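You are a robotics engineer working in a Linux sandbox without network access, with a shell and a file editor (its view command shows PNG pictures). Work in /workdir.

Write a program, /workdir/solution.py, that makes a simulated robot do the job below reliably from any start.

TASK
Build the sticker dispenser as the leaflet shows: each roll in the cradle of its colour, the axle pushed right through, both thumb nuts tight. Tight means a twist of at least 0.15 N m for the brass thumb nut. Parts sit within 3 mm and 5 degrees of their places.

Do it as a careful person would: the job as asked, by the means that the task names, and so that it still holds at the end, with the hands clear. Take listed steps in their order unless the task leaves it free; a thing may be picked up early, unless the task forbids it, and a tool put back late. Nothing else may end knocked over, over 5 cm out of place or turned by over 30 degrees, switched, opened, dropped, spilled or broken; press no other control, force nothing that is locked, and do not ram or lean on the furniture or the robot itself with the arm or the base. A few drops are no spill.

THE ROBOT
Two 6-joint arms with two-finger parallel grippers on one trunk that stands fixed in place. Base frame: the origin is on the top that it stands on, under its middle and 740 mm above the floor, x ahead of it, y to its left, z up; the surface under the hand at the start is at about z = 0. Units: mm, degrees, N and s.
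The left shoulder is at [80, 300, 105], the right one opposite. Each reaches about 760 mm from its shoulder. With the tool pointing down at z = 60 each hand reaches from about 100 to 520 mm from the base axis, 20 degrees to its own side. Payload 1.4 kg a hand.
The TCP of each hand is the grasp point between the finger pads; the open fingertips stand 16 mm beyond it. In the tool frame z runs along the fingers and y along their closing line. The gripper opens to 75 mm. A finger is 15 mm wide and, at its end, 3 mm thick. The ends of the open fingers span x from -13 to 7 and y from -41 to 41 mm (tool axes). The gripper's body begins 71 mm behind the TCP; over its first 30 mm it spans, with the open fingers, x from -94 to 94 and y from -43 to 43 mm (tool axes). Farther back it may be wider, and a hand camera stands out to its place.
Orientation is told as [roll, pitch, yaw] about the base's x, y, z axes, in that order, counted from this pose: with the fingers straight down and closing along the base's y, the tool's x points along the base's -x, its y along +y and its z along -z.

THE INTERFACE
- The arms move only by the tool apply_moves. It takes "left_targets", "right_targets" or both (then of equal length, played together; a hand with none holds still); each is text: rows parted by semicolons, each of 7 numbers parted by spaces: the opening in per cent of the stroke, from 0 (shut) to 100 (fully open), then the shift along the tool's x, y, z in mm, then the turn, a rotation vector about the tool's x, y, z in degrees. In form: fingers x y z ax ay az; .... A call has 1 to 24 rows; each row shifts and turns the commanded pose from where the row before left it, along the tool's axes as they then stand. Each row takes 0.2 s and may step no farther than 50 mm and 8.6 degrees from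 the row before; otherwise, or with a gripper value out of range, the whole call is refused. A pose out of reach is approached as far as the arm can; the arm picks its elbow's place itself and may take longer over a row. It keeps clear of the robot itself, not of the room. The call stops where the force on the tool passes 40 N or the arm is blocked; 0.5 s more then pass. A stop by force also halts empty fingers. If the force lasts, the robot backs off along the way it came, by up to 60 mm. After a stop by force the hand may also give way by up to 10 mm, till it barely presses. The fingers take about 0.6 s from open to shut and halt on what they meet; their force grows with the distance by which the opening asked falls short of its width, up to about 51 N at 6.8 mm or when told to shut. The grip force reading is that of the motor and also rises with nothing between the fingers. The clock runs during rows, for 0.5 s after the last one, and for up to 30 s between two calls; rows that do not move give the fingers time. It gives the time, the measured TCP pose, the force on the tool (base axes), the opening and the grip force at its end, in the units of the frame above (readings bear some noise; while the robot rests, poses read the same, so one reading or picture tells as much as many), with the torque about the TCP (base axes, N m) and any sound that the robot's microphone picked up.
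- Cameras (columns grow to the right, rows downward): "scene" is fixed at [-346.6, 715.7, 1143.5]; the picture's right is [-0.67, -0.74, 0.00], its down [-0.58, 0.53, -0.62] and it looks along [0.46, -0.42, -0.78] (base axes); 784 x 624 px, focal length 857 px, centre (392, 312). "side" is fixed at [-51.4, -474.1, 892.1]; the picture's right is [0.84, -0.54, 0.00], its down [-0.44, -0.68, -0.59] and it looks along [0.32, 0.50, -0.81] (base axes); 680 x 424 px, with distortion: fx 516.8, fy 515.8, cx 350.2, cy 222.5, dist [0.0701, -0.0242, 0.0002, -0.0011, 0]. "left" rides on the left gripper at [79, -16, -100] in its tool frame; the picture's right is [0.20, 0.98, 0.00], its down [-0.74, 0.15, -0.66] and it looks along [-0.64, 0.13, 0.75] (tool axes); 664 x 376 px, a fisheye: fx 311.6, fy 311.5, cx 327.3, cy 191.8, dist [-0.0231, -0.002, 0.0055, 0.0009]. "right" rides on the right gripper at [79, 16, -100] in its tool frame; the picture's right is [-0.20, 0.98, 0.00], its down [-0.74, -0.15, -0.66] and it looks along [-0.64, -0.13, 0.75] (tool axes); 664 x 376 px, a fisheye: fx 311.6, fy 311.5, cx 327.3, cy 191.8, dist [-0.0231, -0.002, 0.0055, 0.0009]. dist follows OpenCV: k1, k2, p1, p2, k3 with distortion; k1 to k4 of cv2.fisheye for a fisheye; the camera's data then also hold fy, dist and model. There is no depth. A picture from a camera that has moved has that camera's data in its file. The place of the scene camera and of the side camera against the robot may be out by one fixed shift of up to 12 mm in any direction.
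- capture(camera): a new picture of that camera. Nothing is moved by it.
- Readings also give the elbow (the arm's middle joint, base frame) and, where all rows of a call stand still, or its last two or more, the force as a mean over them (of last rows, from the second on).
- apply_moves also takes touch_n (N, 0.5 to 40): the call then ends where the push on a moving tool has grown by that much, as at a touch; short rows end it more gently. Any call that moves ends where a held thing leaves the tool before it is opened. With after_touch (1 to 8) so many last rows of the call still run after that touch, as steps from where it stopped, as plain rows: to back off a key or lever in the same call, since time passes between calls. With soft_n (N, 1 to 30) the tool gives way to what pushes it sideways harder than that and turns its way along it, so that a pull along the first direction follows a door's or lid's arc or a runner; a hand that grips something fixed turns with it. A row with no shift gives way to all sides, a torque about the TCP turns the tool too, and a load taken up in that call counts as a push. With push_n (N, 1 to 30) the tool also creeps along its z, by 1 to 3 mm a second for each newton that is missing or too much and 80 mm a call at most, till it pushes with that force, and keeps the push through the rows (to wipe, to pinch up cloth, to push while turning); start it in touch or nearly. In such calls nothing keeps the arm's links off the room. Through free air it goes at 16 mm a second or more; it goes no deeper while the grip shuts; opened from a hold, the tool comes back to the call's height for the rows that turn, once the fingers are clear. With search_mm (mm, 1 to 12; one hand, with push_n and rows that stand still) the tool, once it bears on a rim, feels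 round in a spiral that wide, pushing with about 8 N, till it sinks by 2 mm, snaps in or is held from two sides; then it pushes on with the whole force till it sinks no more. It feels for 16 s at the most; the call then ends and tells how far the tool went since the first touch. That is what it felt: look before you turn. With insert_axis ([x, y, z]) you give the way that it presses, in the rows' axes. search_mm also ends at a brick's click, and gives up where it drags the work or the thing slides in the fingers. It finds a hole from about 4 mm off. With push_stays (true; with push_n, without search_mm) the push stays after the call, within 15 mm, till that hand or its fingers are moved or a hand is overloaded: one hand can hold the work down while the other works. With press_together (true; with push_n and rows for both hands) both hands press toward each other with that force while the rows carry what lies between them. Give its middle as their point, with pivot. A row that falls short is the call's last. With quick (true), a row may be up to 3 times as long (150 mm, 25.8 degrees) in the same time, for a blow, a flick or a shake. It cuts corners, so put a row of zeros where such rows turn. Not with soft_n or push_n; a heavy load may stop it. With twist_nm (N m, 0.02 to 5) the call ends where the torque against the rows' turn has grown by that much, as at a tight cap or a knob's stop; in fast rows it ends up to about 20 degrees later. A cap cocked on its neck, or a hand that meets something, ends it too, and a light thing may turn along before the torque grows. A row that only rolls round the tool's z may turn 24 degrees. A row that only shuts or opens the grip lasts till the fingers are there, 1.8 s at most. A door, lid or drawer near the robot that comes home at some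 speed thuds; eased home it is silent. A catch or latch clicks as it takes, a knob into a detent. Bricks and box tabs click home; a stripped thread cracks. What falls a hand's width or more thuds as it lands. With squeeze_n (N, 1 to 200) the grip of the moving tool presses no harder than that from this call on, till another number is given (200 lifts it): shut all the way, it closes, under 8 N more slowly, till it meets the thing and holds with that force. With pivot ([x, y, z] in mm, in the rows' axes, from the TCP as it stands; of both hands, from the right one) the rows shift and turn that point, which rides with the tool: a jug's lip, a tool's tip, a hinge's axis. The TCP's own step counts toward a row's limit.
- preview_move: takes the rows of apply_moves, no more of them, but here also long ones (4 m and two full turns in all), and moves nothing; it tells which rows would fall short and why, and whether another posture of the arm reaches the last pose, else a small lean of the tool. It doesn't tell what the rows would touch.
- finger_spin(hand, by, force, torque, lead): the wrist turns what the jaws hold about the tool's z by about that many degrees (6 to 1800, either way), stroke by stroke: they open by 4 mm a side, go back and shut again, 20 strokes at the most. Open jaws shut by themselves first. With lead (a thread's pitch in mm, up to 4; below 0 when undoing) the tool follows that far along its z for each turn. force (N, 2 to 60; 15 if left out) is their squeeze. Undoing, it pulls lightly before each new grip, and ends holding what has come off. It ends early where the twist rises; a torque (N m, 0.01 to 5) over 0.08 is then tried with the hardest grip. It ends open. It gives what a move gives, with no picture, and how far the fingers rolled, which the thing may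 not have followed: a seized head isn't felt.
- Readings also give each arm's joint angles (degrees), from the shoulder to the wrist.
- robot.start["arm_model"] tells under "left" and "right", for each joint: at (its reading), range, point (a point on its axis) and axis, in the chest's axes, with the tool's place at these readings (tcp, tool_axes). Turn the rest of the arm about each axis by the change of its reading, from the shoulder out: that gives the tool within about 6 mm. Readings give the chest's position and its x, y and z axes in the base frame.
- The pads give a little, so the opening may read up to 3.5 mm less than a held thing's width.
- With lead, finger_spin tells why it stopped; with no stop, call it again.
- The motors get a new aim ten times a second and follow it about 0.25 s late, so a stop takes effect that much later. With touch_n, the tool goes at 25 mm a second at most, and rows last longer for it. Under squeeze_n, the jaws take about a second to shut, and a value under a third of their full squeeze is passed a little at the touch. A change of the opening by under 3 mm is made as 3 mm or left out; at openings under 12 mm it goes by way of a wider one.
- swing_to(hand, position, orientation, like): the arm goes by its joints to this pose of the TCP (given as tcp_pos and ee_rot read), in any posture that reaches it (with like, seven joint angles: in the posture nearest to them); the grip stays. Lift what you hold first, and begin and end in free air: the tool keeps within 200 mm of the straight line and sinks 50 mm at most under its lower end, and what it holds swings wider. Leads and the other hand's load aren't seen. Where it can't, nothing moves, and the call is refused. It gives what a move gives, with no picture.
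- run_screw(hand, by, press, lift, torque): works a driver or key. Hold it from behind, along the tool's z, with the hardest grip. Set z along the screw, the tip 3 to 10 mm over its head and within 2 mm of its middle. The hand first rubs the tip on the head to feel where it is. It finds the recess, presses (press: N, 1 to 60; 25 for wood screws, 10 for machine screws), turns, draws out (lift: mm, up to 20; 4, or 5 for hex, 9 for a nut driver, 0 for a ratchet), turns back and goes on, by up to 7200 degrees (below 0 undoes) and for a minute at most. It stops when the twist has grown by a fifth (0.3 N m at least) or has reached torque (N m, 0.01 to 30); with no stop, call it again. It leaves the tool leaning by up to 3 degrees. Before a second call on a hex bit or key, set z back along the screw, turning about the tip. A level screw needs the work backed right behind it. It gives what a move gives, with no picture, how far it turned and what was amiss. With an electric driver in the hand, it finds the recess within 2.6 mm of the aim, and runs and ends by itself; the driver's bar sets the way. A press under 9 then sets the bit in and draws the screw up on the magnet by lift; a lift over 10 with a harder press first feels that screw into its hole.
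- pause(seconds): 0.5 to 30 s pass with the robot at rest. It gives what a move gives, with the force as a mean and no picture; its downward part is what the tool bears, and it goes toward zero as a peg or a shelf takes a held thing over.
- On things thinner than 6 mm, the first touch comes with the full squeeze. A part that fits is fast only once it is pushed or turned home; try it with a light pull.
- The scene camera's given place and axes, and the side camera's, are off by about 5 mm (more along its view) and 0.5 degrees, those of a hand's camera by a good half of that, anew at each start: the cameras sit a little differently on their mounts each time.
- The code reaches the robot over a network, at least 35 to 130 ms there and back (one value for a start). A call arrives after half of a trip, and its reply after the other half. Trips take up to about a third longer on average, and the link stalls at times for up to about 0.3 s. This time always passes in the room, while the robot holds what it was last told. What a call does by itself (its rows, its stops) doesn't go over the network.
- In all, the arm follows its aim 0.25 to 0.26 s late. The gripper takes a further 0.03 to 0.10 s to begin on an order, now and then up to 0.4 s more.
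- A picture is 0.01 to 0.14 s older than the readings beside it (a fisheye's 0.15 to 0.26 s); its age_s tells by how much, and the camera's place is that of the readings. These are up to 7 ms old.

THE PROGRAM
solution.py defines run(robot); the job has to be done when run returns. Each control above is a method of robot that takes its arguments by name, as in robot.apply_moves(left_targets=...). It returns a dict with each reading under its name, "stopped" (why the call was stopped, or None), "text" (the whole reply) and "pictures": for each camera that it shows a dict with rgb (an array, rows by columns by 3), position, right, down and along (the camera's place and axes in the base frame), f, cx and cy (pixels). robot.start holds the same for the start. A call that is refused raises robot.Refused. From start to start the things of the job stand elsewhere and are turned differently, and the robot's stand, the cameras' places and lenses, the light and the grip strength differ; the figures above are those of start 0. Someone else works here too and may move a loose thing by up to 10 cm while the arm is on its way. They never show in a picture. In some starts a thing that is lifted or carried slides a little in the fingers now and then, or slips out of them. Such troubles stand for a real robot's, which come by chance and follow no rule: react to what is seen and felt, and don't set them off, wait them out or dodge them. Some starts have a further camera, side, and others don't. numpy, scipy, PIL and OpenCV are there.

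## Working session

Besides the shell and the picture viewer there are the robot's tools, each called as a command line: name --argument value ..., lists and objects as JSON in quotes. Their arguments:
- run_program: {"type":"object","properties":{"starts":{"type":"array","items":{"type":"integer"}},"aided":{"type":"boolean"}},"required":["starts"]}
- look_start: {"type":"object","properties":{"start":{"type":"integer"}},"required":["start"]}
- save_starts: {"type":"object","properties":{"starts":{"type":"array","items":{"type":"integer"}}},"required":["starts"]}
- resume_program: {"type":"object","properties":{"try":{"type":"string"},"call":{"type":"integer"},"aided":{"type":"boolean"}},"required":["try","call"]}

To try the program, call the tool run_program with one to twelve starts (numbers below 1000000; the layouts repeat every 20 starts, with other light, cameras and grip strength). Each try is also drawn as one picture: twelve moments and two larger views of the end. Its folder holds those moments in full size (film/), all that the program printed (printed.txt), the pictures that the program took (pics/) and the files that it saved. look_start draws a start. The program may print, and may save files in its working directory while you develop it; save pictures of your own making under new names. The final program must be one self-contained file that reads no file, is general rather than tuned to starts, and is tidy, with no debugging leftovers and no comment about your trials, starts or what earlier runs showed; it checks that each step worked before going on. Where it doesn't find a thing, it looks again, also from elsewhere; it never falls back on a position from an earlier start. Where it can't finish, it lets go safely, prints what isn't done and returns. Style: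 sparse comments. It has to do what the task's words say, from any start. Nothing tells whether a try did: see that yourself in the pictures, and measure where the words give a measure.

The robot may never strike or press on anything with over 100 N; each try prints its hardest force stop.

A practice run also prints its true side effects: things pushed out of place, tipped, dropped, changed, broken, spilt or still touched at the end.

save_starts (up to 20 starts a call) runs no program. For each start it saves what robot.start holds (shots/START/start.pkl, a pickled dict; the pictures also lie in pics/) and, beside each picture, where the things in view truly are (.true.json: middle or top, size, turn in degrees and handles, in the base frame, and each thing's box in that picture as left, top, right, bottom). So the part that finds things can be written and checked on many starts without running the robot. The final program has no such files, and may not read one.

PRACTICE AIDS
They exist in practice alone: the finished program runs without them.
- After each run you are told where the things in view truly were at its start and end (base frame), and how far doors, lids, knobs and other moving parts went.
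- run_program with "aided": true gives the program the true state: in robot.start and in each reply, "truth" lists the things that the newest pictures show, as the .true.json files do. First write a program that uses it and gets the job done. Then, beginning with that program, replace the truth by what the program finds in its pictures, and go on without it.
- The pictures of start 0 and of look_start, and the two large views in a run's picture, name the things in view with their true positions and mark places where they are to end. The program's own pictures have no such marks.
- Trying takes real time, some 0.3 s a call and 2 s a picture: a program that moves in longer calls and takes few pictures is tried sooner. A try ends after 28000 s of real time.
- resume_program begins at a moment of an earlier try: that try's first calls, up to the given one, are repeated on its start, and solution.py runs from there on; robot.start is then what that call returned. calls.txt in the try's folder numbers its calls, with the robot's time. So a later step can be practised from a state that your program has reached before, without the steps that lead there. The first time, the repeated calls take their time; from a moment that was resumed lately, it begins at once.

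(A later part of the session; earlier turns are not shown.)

```bash
cd /workdir && grep -n -A14 "^PLAN axle" runs/016_start20/printed.txt | head -32 | cut -c1-170; grep -n -A6 "^PLAN axle" runs/016_start35/printed.txt | head -8 | cut -c1-170; cat src/b_vision.py | sed -n 95,290p
```

```text
329:PLAN axle right cost 5.0 final w 19.6 z [ 0.    0.5  -0.87] [ 0.    0.5  -0.87] 1.8s
330-  [492] travel left [ 20. -20.  95.  80.   0.   0.] err [-0.1  0.   0.2  0.  -0.2 -0.3]
331-  [497] travel right [28. 27. 84. 55. 27. 60.] err [-0.9 -2.6  1.5 -0.1  0.1 -0.1]
332-[497] pic 79 right kit 0.78/419 [ 0.77 -1.    0.09 -0.03  0.01 -0.27] 
333-  refit axle FAILED 0.06 n167
334-Trying again: the axle is not where it was.
335-    opening 36 -> 35.5 0.0
336-    line err [-0.6  0.9 -1.2 -0.2  0.   0.1] F [0.3, 0.4, -2.2]
337-  [507] travel right [-20. -20.  95.  80.   0.   0.] err [-1.5  1.3 -0.5 -0.1 -0.2 -0.1]
338-[511] pic 80 left kit 0.80/466 [ 0.16  0.49  0.4  -0.06 -0.02  0.12] 
339-[518] pic 81 left kit 0.83/541 [-0.47 -1.03  0.7  -0.2   0.08 -0.22] 
340-  study axle True [130.22   0.18  27.16]
341:PLAN axle right cost 6.8 final w 19.6 z [ 0.15  0.64 -0.76] [ 0.    0.64 -0.77] 2.6s
342-  [527] travel left [ 20. -20.  95.  80.   0.   0.] err [ 0.2  0.4  0.8  0.2 -0.2  0. ]
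343-  [532] travel right [ 27.  15. 107.  31.  31.  61.] err [-2.4 -2.8  0.  -0.2  0.2 -0.3]
344-[532] pic 82 right kit 0.80/497 [ 1.18 -0.87  0.38  0.   -0.04 -0.31] 
345-  refit axle FAILED 0.02 n152
346-Trying again: the axle is not where it was.
347-    opening 36 -> 35.5 0.1
348-    line err [-0.3  1.  -1.8 -0.2  0.  -0. ] F [3.4, 3.6, -2.0]
349-  [542] travel right [-20. -20.  95.  80.   0.   0.] err [ 0.9  1.3 -0.7 -0.2 -0.2  0.5]
350-[547] pic 83 left kit 0.83/483 [ 0.1   0.43  0.32 -0.04 -0.01  0.1 ] 
351-[553] pic 84 left kit 0.81/525 [-0.32 -0.98  0.49 -0.16  0.02 -0.22] 
352-  study axle True [130.06  -0.13  27.13]
353:PLAN axle right cost 7.3 final w 19.6 z [-0.1   0.5  -0.86] [ 0.3   0.5  -0.81] 2.7s
354-  [563] travel left [ 20. -20.  95.  80.   0.   0.] err [ 0.3 -1.   0.7  0.2 -0.  -0. ]
355-  [569] travel right [27. 34. 73. 66. 30. 61.] err [-0.2 -1.1  2.7 -0.2 -0.1 -0.1]
356-[569] pic 85 right kit 0.77/432 [ 1.21 -0.68  0.22  0.05 -0.09 -0.32] 
357-  refit axle FAILED 0.13 n168
358-Trying again: the axle is not where it was.
359-    opening 36 -> 35.5 0.0
360-    line err [-0.9  0.6 -1.7 -0.4  0.3  0.3] F [-6.1, -0.6, -4.6]
380:PLAN axle right cost 4.6 final w 19.6 z [ 0.    0.5  -0.87] [ 0.    0.5  -0.87] 1.3s
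381-  [530] travel left [ 20. -20.  95.  80.   0.   0.] err [-1.1 -0.3  0.6  0.1 -0.2  0.4]
382-  [535] travel right [22. 21. 93. 53. 28. 60.] err [ 1.4  0.1  0.9 -0.  -0.5 -0.1]
383-[535] pic 90 right kit 0.74/386 [ 0.85 -0.77  0.16 -0.01  0.01 -0.25] 
384-  refit axle FAILED 0.15 n129
385-Trying again: the axle is not where it was.
386-    opening 36 -> 35.9 0.0
--
        self.lens = {k: v for k, v in picture.items() if k != 'rgb'}
        axes = np.array([picture['right'], picture['down'], picture['along']], float).T
        self.T = pose(picture['position'], Rotation.from_matrix(axes).as_matrix())
        self.rgb = cv2.GaussianBlur(picture['rgb'].astype(np.float32), (0, 0), 0.7)
        self.focal = np.array([picture['f'], picture.get('fy', picture['f'])])
        self.middle = np.array([picture['cx'], picture['cy']]) - 0.5
        self.fisheye = picture.get('model') == 'fisheye'
        self.blockers = []
        self.balance = np.ones(3)
        self.tints, self.gradients, self.open = {}, {}, {}

    def slopes(self, blur):
        """The gradients of brightness and of vividness."""
        if blur not in self.gradients:
            soft = cv2.GaussianBlur(self.rgb, (0, 0), blur)
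            soft = np.dstack([soft.mean(2), np.ptp(soft, axis=2)])
            self.gradients[blur] = np.dstack([*np.gradient(soft, axis=(1, 0))]).astype(np.float32) * 2.5 * blur
        return self.gradients[blur]

    def tint(self, colour):
        """How much each pixel looks like the colour, from 0 to 1."""
        if colour not in self.tints:
            hue, sat, value = cv2.split(cv2.cvtColor((self.rgb * self.balance).astype(np.float32), cv2.COLOR_RGB2HSV))
            middle, spread, least = TINTS[colour]
            off = abs((hue - middle + 180) % 360 - 180)
            self.tints[colour] = (np.clip(2 - off / spread, 0, 1) * np.clip((sat - least) / 0.12, 0, 1)
                                  * np.clip((value - 15) / 15, 0, 1)).astype(np.float32)
        return self.tints[colour]

    def _bent(self, theta):
        return theta * np.polyval([*self.lens['dist'][::-1], 1], theta ** 2)

    def pixels(self, points):
        p = act(inv(self.T), points)
        if self.fisheye:
            r = np.hypot(p[..., :1], p[..., 1:2]) + 1e-9
            xy = p[..., :2] / r * self._bent(np.minimum(np.arctan2(r, p[..., 2:]), 1.5))
        else:
            xy = np.clip(p[..., :2] / np.maximum(p[..., 2:], 1), -1.2, 1.2)
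            if 'dist' in self.lens:
                r2 = (xy ** 2).sum(-1, keepdims=True)
                xy = xy * (1 + self.lens['dist'][0] * r2 + self.lens['dist'][1] * r2 ** 2)
        return xy * self.focal + self.middle

    def rays(self, pixels):
        xy = (np.asarray(pixels, float) - self.middle) / self.focal
        r = norm(xy)[..., None] + 1e-9
        theta = r if self.fisheye else np.arctan(r)
        for _ in range(4 if self.fisheye else 0):
            theta = theta + r - self._bent(theta)
        return np.concatenate([xy / r * np.sin(theta), np.cos(theta)], -1) @ self.T[:3, :3].T

    def on_level(self, pixels, z):
        rays = self.rays(pixels)
        return self.T[:3, 3] + rays * (z - self.T[2, 3]) / np.minimum(rays[..., 2:], -1e-3)

    def inside(self, pixels, border=3):
        ok = ((pixels >= border) & (pixels <= np.array(self.rgb.shape[1::-1]) - 1 - border)).all(-1)
        return ok & (norm(pixels - self.middle) < 325 - border) if self.fisheye else ok

    def shows(self, points, skip=None):
        ok = self.inside(self.pixels(points))
        for shape, T, margin in self.blockers:
            if shape is not skip:
                back = inv(T)
                ok[ok] = ~shape.hides(act(back, self.T[:3, 3]), act(back, points[ok]), margin)
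        return ok

    def colours(self, pixels, image=None):
        flat = pixels.reshape(-1, 2).astype(np.float32)
        padded = np.vstack([flat, np.zeros((-len(flat) % 512 or 512, 2), np.float32)]).reshape(-1, 512, 2)
        image = self.rgb if image is None else image
        found = cv2.remap(image, padded, None, cv2.INTER_LINEAR, borderMode=cv2.BORDER_REPLICATE)
        return found.reshape(padded.size // 2, -1)[:len(flat)].reshape(pixels.shape[:-1] + image.shape[2:])

    def outline(self, shape, T):
        """Indices of the shape's edge points that should show, and their kind of contrast."""
        eye = act(inv(T), self.T[:3, 3])
        sight = unit(eye - shape.points)
        f1, f2 = (sight * shape.n1).sum(1), (sight * shape.n2).sum(1)
        contour = np.where(shape.mode == 2, f1 > 0.2, f1 * f2 < 0)
        index = np.flatnonzero(contour | ((shape.mode == 1) & (f1 > 0.1) & (f2 > 0.1)))
        index = index[self.shows(act(T, shape.points[index]), shape)]
        index = index[~shape.hides(eye, shape.points[index] + 0.3 * sight[index], -0.15)]
        return index, np.where(contour[index], shape.look[index], PLAIN)

    def edge_frames(self, shape, T, index):
        """Pixels of edge points and the picture's directions that point outward there."""
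        points, tangents = act(T, shape.points[index]), shape.tangents[index] @ T[:3, :3].T
        across = unit(np.cross(tangents, points - self.T[:3, 3]))
        across *= np.sign((across * ((shape.n1 + shape.n2)[index] @ T[:3, :3].T)).sum(1) + 1e-9)[:, None]
        uv = self.pixels(points)
        normals = unit(self.pixels(points + 0.2 * tangents) - uv) @ [[0, 1], [-1, 0]]
        return uv, normals * np.sign(((self.pixels(points + 0.2 * across) - uv) * normals).sum(1) + 1e-12)[:, None]

    def contrast(self, uv, normals, look, reach):
        """How much like the expected edge the picture is, at whole pixels across each edge point."""
        across = np.arange(-reach - 1, reach + 2)[None, :, None, None] * normals[:, None, None]
        along = np.array([-1.5, 0, 1.5])[None, None, :, None] * (normals @ [[0, 1], [-1, 0]])[:, None, None]
        rgb = self.colours(uv[:, None, None] + across + along).mean(2)
        rise = rgb[:, 2:] - rgb[:, :-2]
        vivid = np.ptp(rgb, axis=2)
        kinds = [rise.mean(2), vivid[:, :-2] - vivid[:, 2:], norm(rise) / 1.7, -rise.mean(2)]
        return np.maximum(np.choose(look[:, None], kinds), 0)

    def matches(self, shape, T, index, look, reach):
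        """For each edge point the picture's nearest fitting edge: pixel, direction and weight."""
        uv, normals = self.edge_frames(shape, T, index)
        c = self.contrast(uv, normals, look, reach + 1)
        before, here, after = c[:, :-2], c[:, 1:-1], c[:, 2:]
        offsets = np.arange(-reach, reach + 1)
        merit = np.sqrt(here) * ((here >= before) & (here > after)) * np.exp(-(offsets / reach) ** 2)
        k = merit.argmax(1)
        before, here, after, merit = (a[np.arange(len(k)), k] for a in (before, here, after, merit))
        offset = offsets[k] + (after - before) / (2 * np.maximum(2 * here - before - after, 1e-3))
        weight = (merit > 0) * np.clip((here - 3) / 15, 0, 1)
        return uv + np.clip(offset, -reach - 1, reach + 1)[:, None] * normals, normals, weight


class Fit:
    def __init__(self, T, share, count, spread):
        self.T, self.share, self.count, self.spread = T, share, count, spread


def align(views, shape, T, sigma, frame=None, reaches=(6, 4, 2, 2), start=None):
    """The pose near T at which the shape's edges lie on those of the views.

    sigma holds the expected errors (mm, degrees) along and about the axes of the frame.
    """
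    frame = T if frame is None else frame
    local = inv(frame) @ T
    sigma = np.asarray(sigma, float)
    prior = np.linalg.inv(sigma) if sigma.ndim == 2 else np.diag(sigma ** -2)
    x = np.zeros(6) if start is None else gap(np.eye(4), inv(frame) @ start @ inv(local))
    for reach in reaches:
        now = frame @ nudge(x) @ local
        found = []
        for view in views:
            index, look = view.outline(shape, now)
            found.append((view, shape.points[index], *view.matches(shape, now, index, look, reach)))

        def misses(x):
            now = frame @ nudge(x) @ local
            return np.concatenate([((v.pixels(act(now, p)) - uv) * n).sum(1) for v, p, uv, n, _ in found])

        weight = np.concatenate([f[4] for f in found])
        miss = misses(x)
        J = np.array([(misses(x + 0.01 * e) - miss) / 0.01 for e in np.eye(6)]).T
        for scale in (0.6, 0.4, 0.3, 0.3):
            w = weight / (1 + (miss / (scale * reach)) ** 2) ** 2 / 2
            H = J.T @ (J * w[:, None]) + prior
            step = -np.linalg.solve(H, J.T @ (w * miss) + prior @ x)
            x, miss = x + step, miss + J @ step
    hits = (weight * (abs(miss) < 1)).sum()
    return Fit(frame @ nudge(x) @ local, hits / max(len(miss), 1), hits, np.linalg.inv(H))


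def placed(poses, points):
    return points @ poses[:, :3, :3].transpose(0, 2, 1) + poses[:, None, :3, 3]


def search(views, shape, poses, blur=1.5, most=250):
    """Rates poses that lie near the first one by the edges that the views show under them."""
    total, count = np.zeros(len(poses)), 0
    for view in views:
        index, look = view.outline(shape, poses[0])
        keep = np.linspace(0, len(index) - 1, min(most, len(index))).astype(int)
        index, look = index[keep], look[keep]
        normals = view.edge_frames(shape, poses[0], index)[1]
        uv = view.pixels(placed(poses, shape.points[index]))
        g = view.colours(uv, view.slopes(blur))
        light, vivid = (g[..., :2] * normals[:, :1] + g[..., 2:] * normals[:, 1:]).transpose(2, 0, 1)
        c = np.maximum(np.choose(look[None], [light, -vivid, np.hypot(light, vivid) / 2, -light]), 0)
        total += (c / (c + 20) * view.inside(uv)).sum(1)
        count += len(index)
    return total / (count + 15)


def coloured(views, shape, poses, colour):
    """Rates poses that lie near the first one by how much of the painted surface shows the colour."""
    total, count = np.zeros(len(poses)), 0
    points, normals = shape.painted[:, :3], shape.painted[:, 3:]
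    for view in views:
        facing = (unit(act(inv(poses[0]), view.T[:3, 3]) - points) * normals).sum(1)
        keep = np.flatnonzero(facing > 0.2)
        keep = keep[view.shows(act(poses[0], points[keep]), shape)]
        total += view.colours(view.pixels(placed(poses, points[keep])), view.tint(colour)) @ facing[keep]
        count += facing[keep].sum()
    return total / (count + 2)


def around(T, frame, spans, steps):
    """T and a grid of poses about it, along and about the axes of the frame."""
    axes = [np.arange(-(s // d), s // d + 1) * d if s else [0] for s, d in zip(spans, steps)]
    grid = np.array([(0,) * 6, *itertools.product(*axes)], float)
    return frame @ poses_of(grid[:, :3], turn(grid[:, 3:])) @ inv(frame) @ T
```

```bash
cd /workdir; ls; wc -l src/*.py; ls runs | tail -20; cat mk.sh
```

```text
dev
mk.sh
pics
runs
shots
solution.py
src
start0
v
   89 src/a_geom.py
  290 src/b_vision.py
   61 src/c_kin.py
  108 src/d_models.py
   85 src/e_belief.py
  163 src/f_arm.py
   98 src/g_parts.py
   77 src/h_find.py
  289 src/i_scene.py
   91 src/j_plan.py
  191 src/k_hands.py
  317 src/l_job.py
  122 src/z_dev.py
 1981 total
013_start18
013_start2
014_start0
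014_start1
014_start15
015_start0
015_start15
015_start2
016_start20
016_start21
016_start22
016_start23
016_start24
016_start25
016_start26
016_start28
016_start32
016_start33
016_start35
016_start36
#!/bin/bash
# mk.sh final | mk.sh [SKIP tuple]
cd /workdir
if [ "$1" = final ]; then cat src/[a-y]_*.py > solution.py; else cat src/[a-z]_*.py > solution.py
  [ -n "$1" ] && sed -i "s/^SKIP = ()/SKIP = $1/" solution.py; fi
python -m pyflakes solution.py 2>/dev/null | head; python -c "import ast;ast.parse(open('solution.py').read())"; wc -l solution.py; date
```

```bash
cd /workdir; cat src/a_geom.py src/b_vision.py src/c_kin.py src/d_models.py
```

```text
import contextlib
import copy
import heapq
import itertools

import cv2
import numpy as np
from scipy.spatial import ConvexHull
from scipy.spatial.transform import Rotation

X, Y, Z = np.eye(3)


# ---------------------------------------------------------------- geometry

def turn(vector):
    return Rotation.from_rotvec(np.radians(vector)).as_matrix()


def turn_of(R):
    return np.degrees(Rotation.from_matrix(R).as_rotvec())


def pose(p=(0, 0, 0), R=np.eye(3)):
    T = np.eye(4)
    T[:3, :3], T[:3, 3] = R, p
    return T


def inv(T):
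    return pose(-T[:3, :3].T @ T[:3, 3], T[:3, :3].T)


def act(T, points):
    return np.asarray(points, float) @ T[:3, :3].T + T[:3, 3]


def shifted(T, by):
    return pose(by) @ T


def nudge(step):
    return pose(step[:3], turn(step[3:]))


def gap(A, B):
    """Shift and turn that lead from pose A to pose B, in the outer frame."""
    return np.r_[B[:3, 3] - A[:3, 3], turn_of(B[:3, :3] @ A[:3, :3].T)]


def moved(T, step):
    return pose(T[:3, 3] + step[:3], turn(step[3:]) @ T[:3, :3])


def norm(v):
    return np.linalg.norm(v, axis=-1)


def unit(v):
    return v / (norm(v)[..., None] + 1e-12)


def angle(a, b):
    return np.degrees(np.arccos(np.clip(unit(np.asarray(a)) @ unit(np.asarray(b)), -1, 1)))


def poses_of(points, rotations):
    points, rotations = np.asarray(points, float), np.asarray(rotations, float)
    T = np.tile(np.eye(4), np.broadcast_shapes(points.shape[:-1], rotations.shape[:-2]) + (1, 1))
    T[..., :3, :3], T[..., :3, 3] = rotations, points
    return T


def box(xs, ys, zs):
    return np.array(list(itertools.product(xs, ys, zs)), float)


def prism(outline_xz, ys):
    return np.array([(x, y, z) for y in ys for x, z in outline_xz], float)


def ring(centre, axis, radius, n=32):
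    a = np.arange(n) * 2 * np.pi / n
    u = unit(np.cross(axis, Z if abs(axis[2]) < 0.9 else X))
    return np.asarray(centre) + radius * (np.outer(np.cos(a), u) + np.outer(np.sin(a), np.cross(axis, u)))


def lathe(centre, axis, profile, n=32):
    return np.vstack([ring(np.asarray(centre) + h * axis, axis, r, n) for h, r in profile])


# ---------------------------------------------------------------- seeing

DARK, VIVID, PLAIN, LIGHT = range(4)
TINTS = {'purple': (277, 16, 0.28), 'yellow': (47, 6, 0.55), 'green': (126, 18, 0.3), 'blue': (219, 10, 0.45),
         'red': (2, 7, 0.55), 'orange': (25, 5.5, 0.62), 'brass': (41, 6, 0.66)}


class Shape:
    """Convex solids and hole rims in one frame, with sample points along their edges."""

    def __init__(self):
        self.solids = []
        self.faces = []
        self.corners = np.zeros((0, 3))
        self.rows = []
        self.painted = np.zeros((0, 6))

    def solid(self, corners, look=None, spacing=2.5, creases=False, hides=True):
        hull = ConvexHull(corners)
        normals = hull.equations[:, :3]
        if hides:
            planes = hull.equations[np.unique(hull.equations.round(4), axis=0, return_index=True)[1]]
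            middle = (corners.min(0) + corners.max(0)) / 2
            self.solids.append((planes, middle, norm(corners - middle).max()))
            self.faces.append(corners[hull.simplices])
        for face, others in enumerate(hull.neighbors if look is not None else ()):
            for k, other in enumerate(others):
                bend = normals[face] @ normals[other]
                if other > face and bend < 0.9995:
                    i, j = np.delete(hull.simplices[face], k)
                    self._edge(corners, i, j, normals[face], normals[other], look, spacing, creases and bend < 0.8)
        self.corners = np.vstack([self.corners, corners])
        return self

    def rim(self, corners, facing, look):
        for i in range(len(corners)):
            inward = 0.02 * unit(corners.mean(0) - corners[i])
            self._edge(corners, i, (i + 1) % len(corners), facing + inward, inward - facing, look, 99, None)
        self.corners = np.vstack([self.corners, corners])
        return self

    def paint(self, points, normals):
        self.painted = np.vstack([self.painted, np.hstack([points, unit(normals + 0 * points)])])
        return self

    def _edge(self, corners, i, j, n1, n2, look, spacing, crease):
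        count = max(1, round(norm(corners[i] - corners[j]) / spacing))
        first = len(self.corners)
        for t in (np.arange(count) + 0.5) / count:
            self.rows.append((first + i, first + j, t, look, 2 if crease is None else crease, *n1, *n2))

    def done(self):
        rows = np.array(self.rows, float).reshape(-1, 11)
        a, b = self.corners[rows[:, 0].astype(int)], self.corners[rows[:, 1].astype(int)]
        self.points, self.tangents = a + rows[:, 2:3] * (b - a), unit(b - a)
        self.look, self.mode = rows[:, 3].astype(int), rows[:, 4].astype(int)
        self.n1, self.n2 = rows[:, 5:8], rows[:, 8:]
        return self

    def skin(self, *spacings):
        """Points spread over the solids' surfaces."""
        found = []
        for faces, spacing in zip(self.faces, itertools.cycle(spacings)):
            points = [faces.reshape(-1, 3)]
            for a, b, c in faces:
                n = int(max(norm(a - b), norm(b - c), norm(c - a)) / spacing * 1.5) + 1
                u, v = np.nonzero(np.add.outer(np.arange(n + 1), np.arange(n + 1)) <= n)
                points.append(a + np.outer(u / n, b - a) + np.outer(v / n, c - a))
            points = np.vstack(points)
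            found.append(points[np.unique(np.floor(points / spacing), axis=0, return_index=True)[1]])
        return np.vstack(found)

    def hides(self, eye, points, margin=0.0):
        """Which points cannot be seen from the eye, with every solid grown by the margin."""
        rays = points - eye
        lengths = norm(rays)
        hidden = np.zeros(len(points), bool)
        for planes, middle, radius in self.solids if len(points) else ():
            along = np.clip(rays @ (middle - eye) / lengths ** 2, 0, 1)
            near = np.flatnonzero(~hidden & (norm(eye + along[:, None] * rays - middle) < radius + 2 * abs(margin)))
            if len(near):
                slope = rays[near] @ planes[:, :3].T + 1e-9
                t = -(planes[:, :3] @ eye + planes[:, 3] - margin) / slope
                enter = np.where(slope < 0, t, 0).max(1)
                hidden[near] = enter < np.minimum(np.where(slope > 0, t, 1).min(1), 1)
        return hidden


class View:
    """A picture with its lens, its camera's pose T and the solids that stand in its way."""

    def __init__(self, picture):
        self.lens = {k: v for k, v in picture.items() if k != 'rgb'}
        axes = np.array([picture['right'], picture['down'], picture['along']], float).T
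        self.T = pose(picture['position'], Rotation.from_matrix(axes).as_matrix())
        self.rgb = cv2.GaussianBlur(picture['rgb'].astype(np.float32), (0, 0), 0.7)
        self.focal = np.array([picture['f'], picture.get('fy', picture['f'])])
        self.middle = np.array([picture['cx'], picture['cy']]) - 0.5
        self.fisheye = picture.get('model') == 'fisheye'
        self.blockers = []
        self.balance = np.ones(3)
        self.tints, self.gradients, self.open = {}, {}, {}

    def slopes(self, blur):
        """The gradients of brightness and of vividness."""
        if blur not in self.gradients:
            soft = cv2.GaussianBlur(self.rgb, (0, 0), blur)
            soft = np.dstack([soft.mean(2), np.ptp(soft, axis=2)])
            self.gradients[blur] = np.dstack([*np.gradient(soft, axis=(1, 0))]).astype(np.float32) * 2.5 * blur
        return self.gradients[blur]

    def tint(self, colour):
        """How much each pixel looks like the colour, from 0 to 1."""
        if colour not in self.tints:
            hue, sat, value = cv2.split(cv2.cvtColor((self.rgb * self.balance).astype(np.float32), cv2.COLOR_RGB2HSV))
            middle, spread, least = TINTS[colour]
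            off = abs((hue - middle + 180) % 360 - 180)
            self.tints[colour] = (np.clip(2 - off / spread, 0, 1) * np.clip((sat - least) / 0.12, 0, 1)
                                  * np.clip((value - 15) / 15, 0, 1)).astype(np.float32)
        return self.tints[colour]

    def _bent(self, theta):
        return theta * np.polyval([*self.lens['dist'][::-1], 1], theta ** 2)

    def pixels(self, points):
        p = act(inv(self.T), points)
        if self.fisheye:
            r = np.hypot(p[..., :1], p[..., 1:2]) + 1e-9
            xy = p[..., :2] / r * self._bent(np.minimum(np.arctan2(r, p[..., 2:]), 1.5))
        else:
            xy = np.clip(p[..., :2] / np.maximum(p[..., 2:], 1), -1.2, 1.2)
            if 'dist' in self.lens:
                r2 = (xy ** 2).sum(-1, keepdims=True)
                xy = xy * (1 + self.lens['dist'][0] * r2 + self.lens['dist'][1] * r2 ** 2)
        return xy * self.focal + self.middle

    def rays(self, pixels):
        xy = (np.asarray(pixels, float) - self.middle) / self.focal
        r = norm(xy)[..., None] + 1e-9
        theta = r if self.fisheye else np.arctan(r)
        for _ in range(4 if self.fisheye else 0):
            theta = theta + r - self._bent(theta)
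        return np.concatenate([xy / r * np.sin(theta), np.cos(theta)], -1) @ self.T[:3, :3].T

    def on_level(self, pixels, z):
        rays = self.rays(pixels)
        return self.T[:3, 3] + rays * (z - self.T[2, 3]) / np.minimum(rays[..., 2:], -1e-3)

    def inside(self, pixels, border=3):
        ok = ((pixels >= border) & (pixels <= np.array(self.rgb.shape[1::-1]) - 1 - border)).all(-1)
        return ok & (norm(pixels - self.middle) < 325 - border) if self.fisheye else ok

    def shows(self, points, skip=None):
        ok = self.inside(self.pixels(points))
        for shape, T, margin in self.blockers:
            if shape is not skip:
                back = inv(T)
                ok[ok] = ~shape.hides(act(back, self.T[:3, 3]), act(back, points[ok]), margin)
        return ok

    def colours(self, pixels, image=None):
        flat = pixels.reshape(-1, 2).astype(np.float32)
        padded = np.vstack([flat, np.zeros((-len(flat) % 512 or 512, 2), np.float32)]).reshape(-1, 512, 2)
        image = self.rgb if image is None else image
        found = cv2.remap(image, padded, None, cv2.INTER_LINEAR, borderMode=cv2.BORDER_REPLICATE)
        return found.reshape(padded.size // 2, -1)[:len(flat)].reshape(pixels.shape[:-1] + image.shape[2:])

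    def outline(self, shape, T):
        """Indices of the shape's edge points that should show, and their kind of contrast."""
        eye = act(inv(T), self.T[:3, 3])
        sight = unit(eye - shape.points)
        f1, f2 = (sight * shape.n1).sum(1), (sight * shape.n2).sum(1)
        contour = np.where(shape.mode == 2, f1 > 0.2, f1 * f2 < 0)
        index = np.flatnonzero(contour | ((shape.mode == 1) & (f1 > 0.1) & (f2 > 0.1)))
        index = index[self.shows(act(T, shape.points[index]), shape)]
        index = index[~shape.hides(eye, shape.points[index] + 0.3 * sight[index], -0.15)]
        return index, np.where(contour[index], shape.look[index], PLAIN)

    def edge_frames(self, shape, T, index):
        """Pixels of edge points and the picture's directions that point outward there."""
        points, tangents = act(T, shape.points[index]), shape.tangents[index] @ T[:3, :3].T
        across = unit(np.cross(tangents, points - self.T[:3, 3]))
        across *= np.sign((across * ((shape.n1 + shape.n2)[index] @ T[:3, :3].T)).sum(1) + 1e-9)[:, None]
        uv = self.pixels(points)
        normals = unit(self.pixels(points + 0.2 * tangents) - uv) @ [[0, 1], [-1, 0]]
        return uv, normals * np.sign(((self.pixels(points + 0.2 * across) - uv) * normals).sum(1) + 1e-12)[:, None]

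    def contrast(self, uv, normals, look, reach):
        """How much like the expected edge the picture is, at whole pixels across each edge point."""
        across = np.arange(-reach - 1, reach + 2)[None, :, None, None] * normals[:, None, None]
        along = np.array([-1.5, 0, 1.5])[None, None, :, None] * (normals @ [[0, 1], [-1, 0]])[:, None, None]
        rgb = self.colours(uv[:, None, None] + across + along).mean(2)
        rise = rgb[:, 2:] - rgb[:, :-2]
        vivid = np.ptp(rgb, axis=2)
        kinds = [rise.mean(2), vivid[:, :-2] - vivid[:, 2:], norm(rise) / 1.7, -rise.mean(2)]
        return np.maximum(np.choose(look[:, None], kinds), 0)

    def matches(self, shape, T, index, look, reach):
        """For each edge point the picture's nearest fitting edge: pixel, direction and weight."""
        uv, normals = self.edge_frames(shape, T, index)
        c = self.contrast(uv, normals, look, reach + 1)
        before, here, after = c[:, :-2], c[:, 1:-1], c[:, 2:]
        offsets = np.arange(-reach, reach + 1)
        merit = np.sqrt(here) * ((here >= before) & (here > after)) * np.exp(-(offsets / reach) ** 2)
        k = merit.argmax(1)
        before, here, after, merit = (a[np.arange(len(k)), k] for a in (before, here, after, merit))
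        offset = offsets[k] + (after - before) / (2 * np.maximum(2 * here - before - after, 1e-3))
        weight = (merit > 0) * np.clip((here - 3) / 15, 0, 1)
        return uv + np.clip(offset, -reach - 1, reach + 1)[:, None] * normals, normals, weight


class Fit:
    def __init__(self, T, share, count, spread):
        self.T, self.share, self.count, self.spread = T, share, count, spread


def align(views, shape, T, sigma, frame=None, reaches=(6, 4, 2, 2), start=None):
    """The pose near T at which the shape's edges lie on those of the views.

    sigma holds the expected errors (mm, degrees) along and about the axes of the frame.
    """
    frame = T if frame is None else frame
    local = inv(frame) @ T
    sigma = np.asarray(sigma, float)
    prior = np.linalg.inv(sigma) if sigma.ndim == 2 else np.diag(sigma ** -2)
    x = np.zeros(6) if start is None else gap(np.eye(4), inv(frame) @ start @ inv(local))
    for reach in reaches:
        now = frame @ nudge(x) @ local
        found = []
        for view in views:
            index, look = view.outline(shape, now)
            found.append((view, shape.points[index], *view.matches(shape, now, index, look, reach)))

        def misses(x):
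            now = frame @ nudge(x) @ local
            return np.concatenate([((v.pixels(act(now, p)) - uv) * n).sum(1) for v, p, uv, n, _ in found])

        weight = np.concatenate([f[4] for f in found])
        miss = misses(x)
        J = np.array([(misses(x + 0.01 * e) - miss) / 0.01 for e in np.eye(6)]).T
        for scale in (0.6, 0.4, 0.3, 0.3):
            w = weight / (1 + (miss / (scale * reach)) ** 2) ** 2 / 2
            H = J.T @ (J * w[:, None]) + prior
            step = -np.linalg.solve(H, J.T @ (w * miss) + prior @ x)
            x, miss = x + step, miss + J @ step
    hits = (weight * (abs(miss) < 1)).sum()
    return Fit(frame @ nudge(x) @ local, hits / max(len(miss), 1), hits, np.linalg.inv(H))


def placed(poses, points):
    return points @ poses[:, :3, :3].transpose(0, 2, 1) + poses[:, None, :3, 3]


def search(views, shape, poses, blur=1.5, most=250):
    """Rates poses that lie near the first one by the edges that the views show under them."""
    total, count = np.zeros(len(poses)), 0
    for view in views:
        index, look = view.outline(shape, poses[0])
        keep = np.linspace(0, len(index) - 1, min(most, len(index))).astype(int)
        index, look = index[keep], look[keep]
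        normals = view.edge_frames(shape, poses[0], index)[1]
        uv = view.pixels(placed(poses, shape.points[index]))
        g = view.colours(uv, view.slopes(blur))
        light, vivid = (g[..., :2] * normals[:, :1] + g[..., 2:] * normals[:, 1:]).transpose(2, 0, 1)
        c = np.maximum(np.choose(look[None], [light, -vivid, np.hypot(light, vivid) / 2, -light]), 0)
        total += (c / (c + 20) * view.inside(uv)).sum(1)
        count += len(index)
    return total / (count + 15)


def coloured(views, shape, poses, colour):
    """Rates poses that lie near the first one by how much of the painted surface shows the colour."""
    total, count = np.zeros(len(poses)), 0
    points, normals = shape.painted[:, :3], shape.painted[:, 3:]
    for view in views:
        facing = (unit(act(inv(poses[0]), view.T[:3, 3]) - points) * normals).sum(1)
        keep = np.flatnonzero(facing > 0.2)
        keep = keep[view.shows(act(poses[0], points[keep]), shape)]
        total += view.colours(view.pixels(placed(poses, points[keep])), view.tint(colour)) @ facing[keep]
        count += facing[keep].sum()
    return total / (count + 2)


def around(T, frame, spans, steps):
    """T and a grid of poses about it, along and about the axes of the frame."""
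    axes = [np.arange(-(s // d), s // d + 1) * d if s else [0] for s, d in zip(spans, steps)]
    grid = np.array([(0,) * 6, *itertools.product(*axes)], float)
    return frame @ poses_of(grid[:, :3], turn(grid[:, 3:])) @ inv(frame) @ T


# ---------------------------------------------------------------- the arms' kinematics

DOWN = np.diag([-1.0, 1.0, -1.0])
FOOT = {'left': np.array([60.0, 300.0, 105.0]), 'right': np.array([60.0, -300.0, 105.0])}
LINKS = np.array([(0, 0, 0), (20, 0, 0), (0, 0, 264), (-60, 0, 245), (0, 0, 74), (0, 0, 0)], float)
AXES = np.array([Z, Y, Y, Y, -X, -Z])
TIP = np.array([44.0, 0.0, 166.3])
LOWEST = np.array([-148, -88, 29, -88, -88, -118])
HIGHEST = np.array([148, 118, 175, 88, 88, 118])
HAND_BALLS = np.array([(-38, 0, -59, 86), (79, 20, -118, 37), (79, -20, -118, 37), (-7, 31, -11, 39), (-7, -31, -11, 39)], float)


def attitude(roll, pitch, yaw):
    return Rotation.from_euler('xyz', [roll, pitch, yaw], degrees=True).as_matrix() @ DOWN


def chain(side, q):
    """The frames of the six joints and of the tool."""
    frames, T = [], pose(FOOT[side])
    for link, R in zip(LINKS, turn(AXES * np.asarray(q)[:, None])):
        T = T @ pose(link, R)
        frames.append(T)
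    return np.array(frames + [T @ pose(TIP)])


def joints(side, T):
    """Joint angles for one or many tool poses."""
    R = T[..., :3, :3]
    w = T[..., :3, 3] - R @ TIP - FOOT[side]
    swing = np.arctan2(w[..., 1], w[..., 0])
    c, s = np.cos(swing)[..., None], np.sin(swing)[..., None]
    out, across, up = c * R[..., 0, :] + s * R[..., 1, :], c * R[..., 1, :] - s * R[..., 0, :], R[..., 2, :]
    pitch = np.arctan2(out[..., 2], -up[..., 2])
    r, h = np.hypot(w[..., 0], w[..., 1]) - LINKS[1, 0] - LINKS[4, 2] * np.sin(pitch), w[..., 2] + LINKS[4, 2] * np.cos(pitch)
    upper, fore, span = norm(LINKS[2]), norm(LINKS[3]), np.hypot(r, h)
    shoulder = np.arctan2(r, h) - np.arccos(np.clip((upper ** 2 + span ** 2 - fore ** 2) / (2 * upper * span), -1, 1))
    elbow = np.arctan2(r - upper * np.sin(shoulder), h - upper * np.cos(shoulder)) - shoulder - np.arctan2(*LINKS[3, ::2])
    hinge = -np.cos(pitch)[..., None] * out - np.sin(pitch)[..., None] * up
    return np.degrees(np.stack([swing, shoulder, elbow, np.pi - pitch - shoulder - elbow,
                                np.arcsin(np.clip(across[..., 2], -1, 1)), np.arctan2(hinge[..., 1], hinge[..., 0])], -1))


def spare(q):
    return np.minimum(q - LOWEST, HIGHEST - q).min(-1)


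def off_segment(points, a, b):
    along = np.clip((points - a) @ (b - a) / ((b - a) @ (b - a)), 0, 1)
    return norm(points - a - along[..., None] * (b - a))


def own_room(side, q):
    """How far the hand stays from where the robot refuses to go for fear of meeting itself."""
    frames = chain(side, q)
    balls = act(frames[-1], HAND_BALLS[:, :3])
    from_feet = balls - np.array(list(FOOT.values()))[:, None] * (1, 1, 0)
    rooms = np.vstack([off_segment(balls, *frames[1:3, :3, 3]) - 27, off_segment(from_feet, 0 * Z, 91 * Z) - 34,
                       norm(np.maximum(abs(from_feet + 15 * X) - (30, 96, 48), 0))])
    return (rooms - HAND_BALLS[:, 3]).min()


# ---------------------------------------------------------------- shapes
# Places are in the kit's frame: origin under the middle of the cradles, y along the axle, z up from the table.

BOARD_TOP, SLOT_FLOOR, WEDGE_TOP, AXLE_LEVEL, SHOULDER_TOP, STUD_TOP = 12.0, 22.0, 37.0, 57.5, 37.8, 51.8
BOARD_X, BOARD_Y = (-139.5, 178.5), (-439.5, 439.5)
SLOTS = 33.0 * np.arange(-3, 4)
CRADLES = dict(zip(('orange', 'red', 'blue', 'green', 'yellow', 'purple'), 33.0 * (np.arange(6) - 2.5)))
STUDS = np.array([(-62.0, -114.0), (-62.0, 114.0)])
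RACK = [np.array([60.0, 176.0 + 39 * k, 36.0]) for k in range(7)]
AXLE_REST, BAR_REST = (130.0, 0.0, 27.5), (-80.0, 295.0, 26.6)
PEGS = [(-100.0, -260.0), (-100.0, -340.0)]
CHOCKS = list(itertools.product((-15.0, 95.0), (-215.0, -300.0, -385.0)))


def mirrored(outline, middle=0.0):
    return [[(middle + s * x, z) for x, z in outline] for s in (1, -1)]


def build_kit():
    kit = Shape()
    kit.solid(box(BOARD_X, BOARD_Y, (BOARD_TOP - 0.3, BOARD_TOP)), PLAIN, 6, hides=False)
    kit.solid(box((-75.6, 49.5), (-129.6, 129.6), (BOARD_TOP, 21.6)), DARK, 2)
    kit.solid(box((-46, 46), (-113, 113), (19, 29.6)))
    for y in CRADLES.values():
        for outline in mirrored([(9.8, 29.85), (25.9, 30.1), (25.9, 36.9), (19.4, 36.8)]):
            kit.solid(prism(outline, (y - 11, y + 11)), VIVID, 2)
    for x, y in STUDS:
        kit.solid(lathe((x, y, 0), Z, [(21.6, 7), (SHOULDER_TOP, 7)], 24), PLAIN, 1.5, True)
        kit.solid(lathe((x, y, 0), Z, [(SHOULDER_TOP - 1, 3), (49.6, 3), (STUD_TOP, 2)], 16), PLAIN, 1)
    for x, y in CHOCKS:
        for outline in mirrored([(10, 12), (25.5, 12), (25.5, 19.3), (19.4, 18.5)], x):
            kit.solid(prism(outline, (y - 10.8, y + 10.8)), VIVID, 3)
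    for x in (35, 85):
        kit.solid(box((x - 4.8, x + 4.8), (162, 424), (BOARD_TOP, 22)), VIVID, 3)
    for y in (-60, 80):
        for outline in mirrored([(0, 12), (16, 12), (16, 29.2), (5.3, 29.2), (0, 22)], 130):
            kit.solid(prism(outline, (y - 4.85, y + 4.85)), VIVID, 2)
    for y in (220, 370):
        kit.solid(box((-99.6, -60.4), (y - 4.5, y + 4.5), (BOARD_TOP, 24.2)), VIVID, 2)
    return kit.done()


def build_surroundings():
    """The table and the board, both a little low so that fingers may skim them; pegs, leaflet, tray, wall and shelves."""
    room = Shape().solid(box((-900, 900), (-1200, 1200), (-50, -3))).solid(box(BOARD_X, BOARD_Y, (-3, BOARD_TOP - 3)))
    for x, y in PEGS:
        room.solid(lathe((x, y, 0), Z, [(BOARD_TOP - 3, 2.3), (20, 2.3)], 8))
    room.solid(prism([(183, 0), (235, 290), (330, 290), (330, 0)], (-225, 225)))
    room.solid(box((-900, 900), (-790, -690), (0, 1200))).solid(box((400, 900), (-690, 700), (0, 1200)))
    return room.solid(box((-185, 200), (-680, -463), (0, 62))).done()


def build_plate():
    outline = sum(mirrored([(38, -24), (40, -20.6), (40, -8.3), (16, 24)]), [])
    plate = Shape().solid(prism(outline, (-1.5, 1.5)), PLAIN, 2, True)
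    for s in (1, -1):
        plate.rim(ring((0, 1.5 * s, 11.5), Y, 4.9, 16), s * Y, PLAIN)
        for x, z, facing in ((16, 24, (0.45, 0, 0.9)), (40, -8.3, (0.95, 0, 0.3))):
            plate.rim(np.linspace((s * x, -0.7, z), (s * x, 0.7, z), 6), np.multiply(facing, (s, 1, 1)), PLAIN)
    return plate.done()


def build_roll():
    roll = Shape().solid(lathe((0, 0, 0), Y, [(-11, 27.85), (11, 27.85)], 48), PLAIN, 3, True)
    for s in (1, -1):
        roll.rim(ring((0, 11 * s, 0), Y, 12.7, 20), s * Y, PLAIN)
        roll.paint(lathe((0, 11 * s, 0), Y, [(0, 17), (0, 24)], 16), s * Y)
    return roll.paint(ring((0, 0, 0), Y, 27.85), ring((0, 0, 0), Y, 1)).done()


def build_axle():
    axle = Shape().solid(lathe((0, 0, 0), Y, [(-103, 3.85), (116.5, 3.85), (123, 1.6)], 16), PLAIN, 2)
    axle.solid(lathe((0, 0, 0), Y, [(-122.3, 9.8), (-101.6, 9.8)], 32), VIVID, 1.5)
    for y in (-118, -112, -106):
        axle.paint(ring((0, y, 0), Y, 9.8, 20), ring((0, 0, 0), Y, 1, 20))
    return axle.done()


def build_bar():
    bar = Shape().solid(box((-10, 10), (-126, 126), (-2.3, 2.3)), PLAIN, 2.5, True)
    for y, s in itertools.product((-114, 114), (1, -1)):
        bar.rim(ring((0, y, 2.3 * s), Z, 3.55, 20), s * Z, PLAIN)
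    return bar.done()


def build_nut():
    nut = Shape().solid(lathe((0, 0, 0), Z, [(-6, 11), (6, 11)], 40), PLAIN, 1.5, True)
    for s in (1, -1):
        nut.rim(ring((0, 0, 6 * s), Z, 3, 12), s * Z, PLAIN)
        nut.paint(lathe((0, 0, 6 * s), Z, [(0, 6), (0, 9)], 12), s * Z)
    return nut.paint(ring((0, 0, 0), Z, 11, 24), ring((0, 0, 0), Z, 1, 24)).done()


def build_finger(way, near):
    """A finger whose pad lies in y = 0; the one on the camera's side has a thicker root."""
    tip = [(6.2, 0, 15.3), (-4.6, 0, 15.3), (6.2, 2.9, 15.3), (-4.6, 2, 15.3), (-18.5, 0.3, 1.4)]
    middle = [(6, 0.6, -10.4), (-27.5, 0.6, -10.4), (6, 7.5, -10.4), (-27.5, 5, -10.4)]
    root = [(8.9, 3.8, -56), (-69, 3.8, -56), (8.9, 26.2, -62) if near else (8.9, 21.6, -53.4), (-69, 15, -56)]
    finger = Shape().solid(np.array(tip + middle) * [1, way, 1], DARK, 1).solid(np.array(middle + root) * [1, way, 1], DARK, 1.5)
    return finger.solid(box((-60, 10), (2 * way, 24 * way), (-75, -60 if near else -55))).done()


KIT, ROOM = build_kit(), build_surroundings()
PALM = Shape().solid(box((-94, 10), (-46, 46), (-101, -68))).solid(lathe((-44, 0, 0), Z, [(-190, 36), (-101, 36)], 10)).done()
CAMERA_BODY = Shape().solid(prism([(0, -101), (0, -125), (80, -135), (104, -108), (88, -86), (55, -90)], (-40, 40))).done()
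PLATE, ROLL, AXLE, BAR, NUT = build_plate(), build_roll(), build_axle(), build_bar(), build_nut()
```

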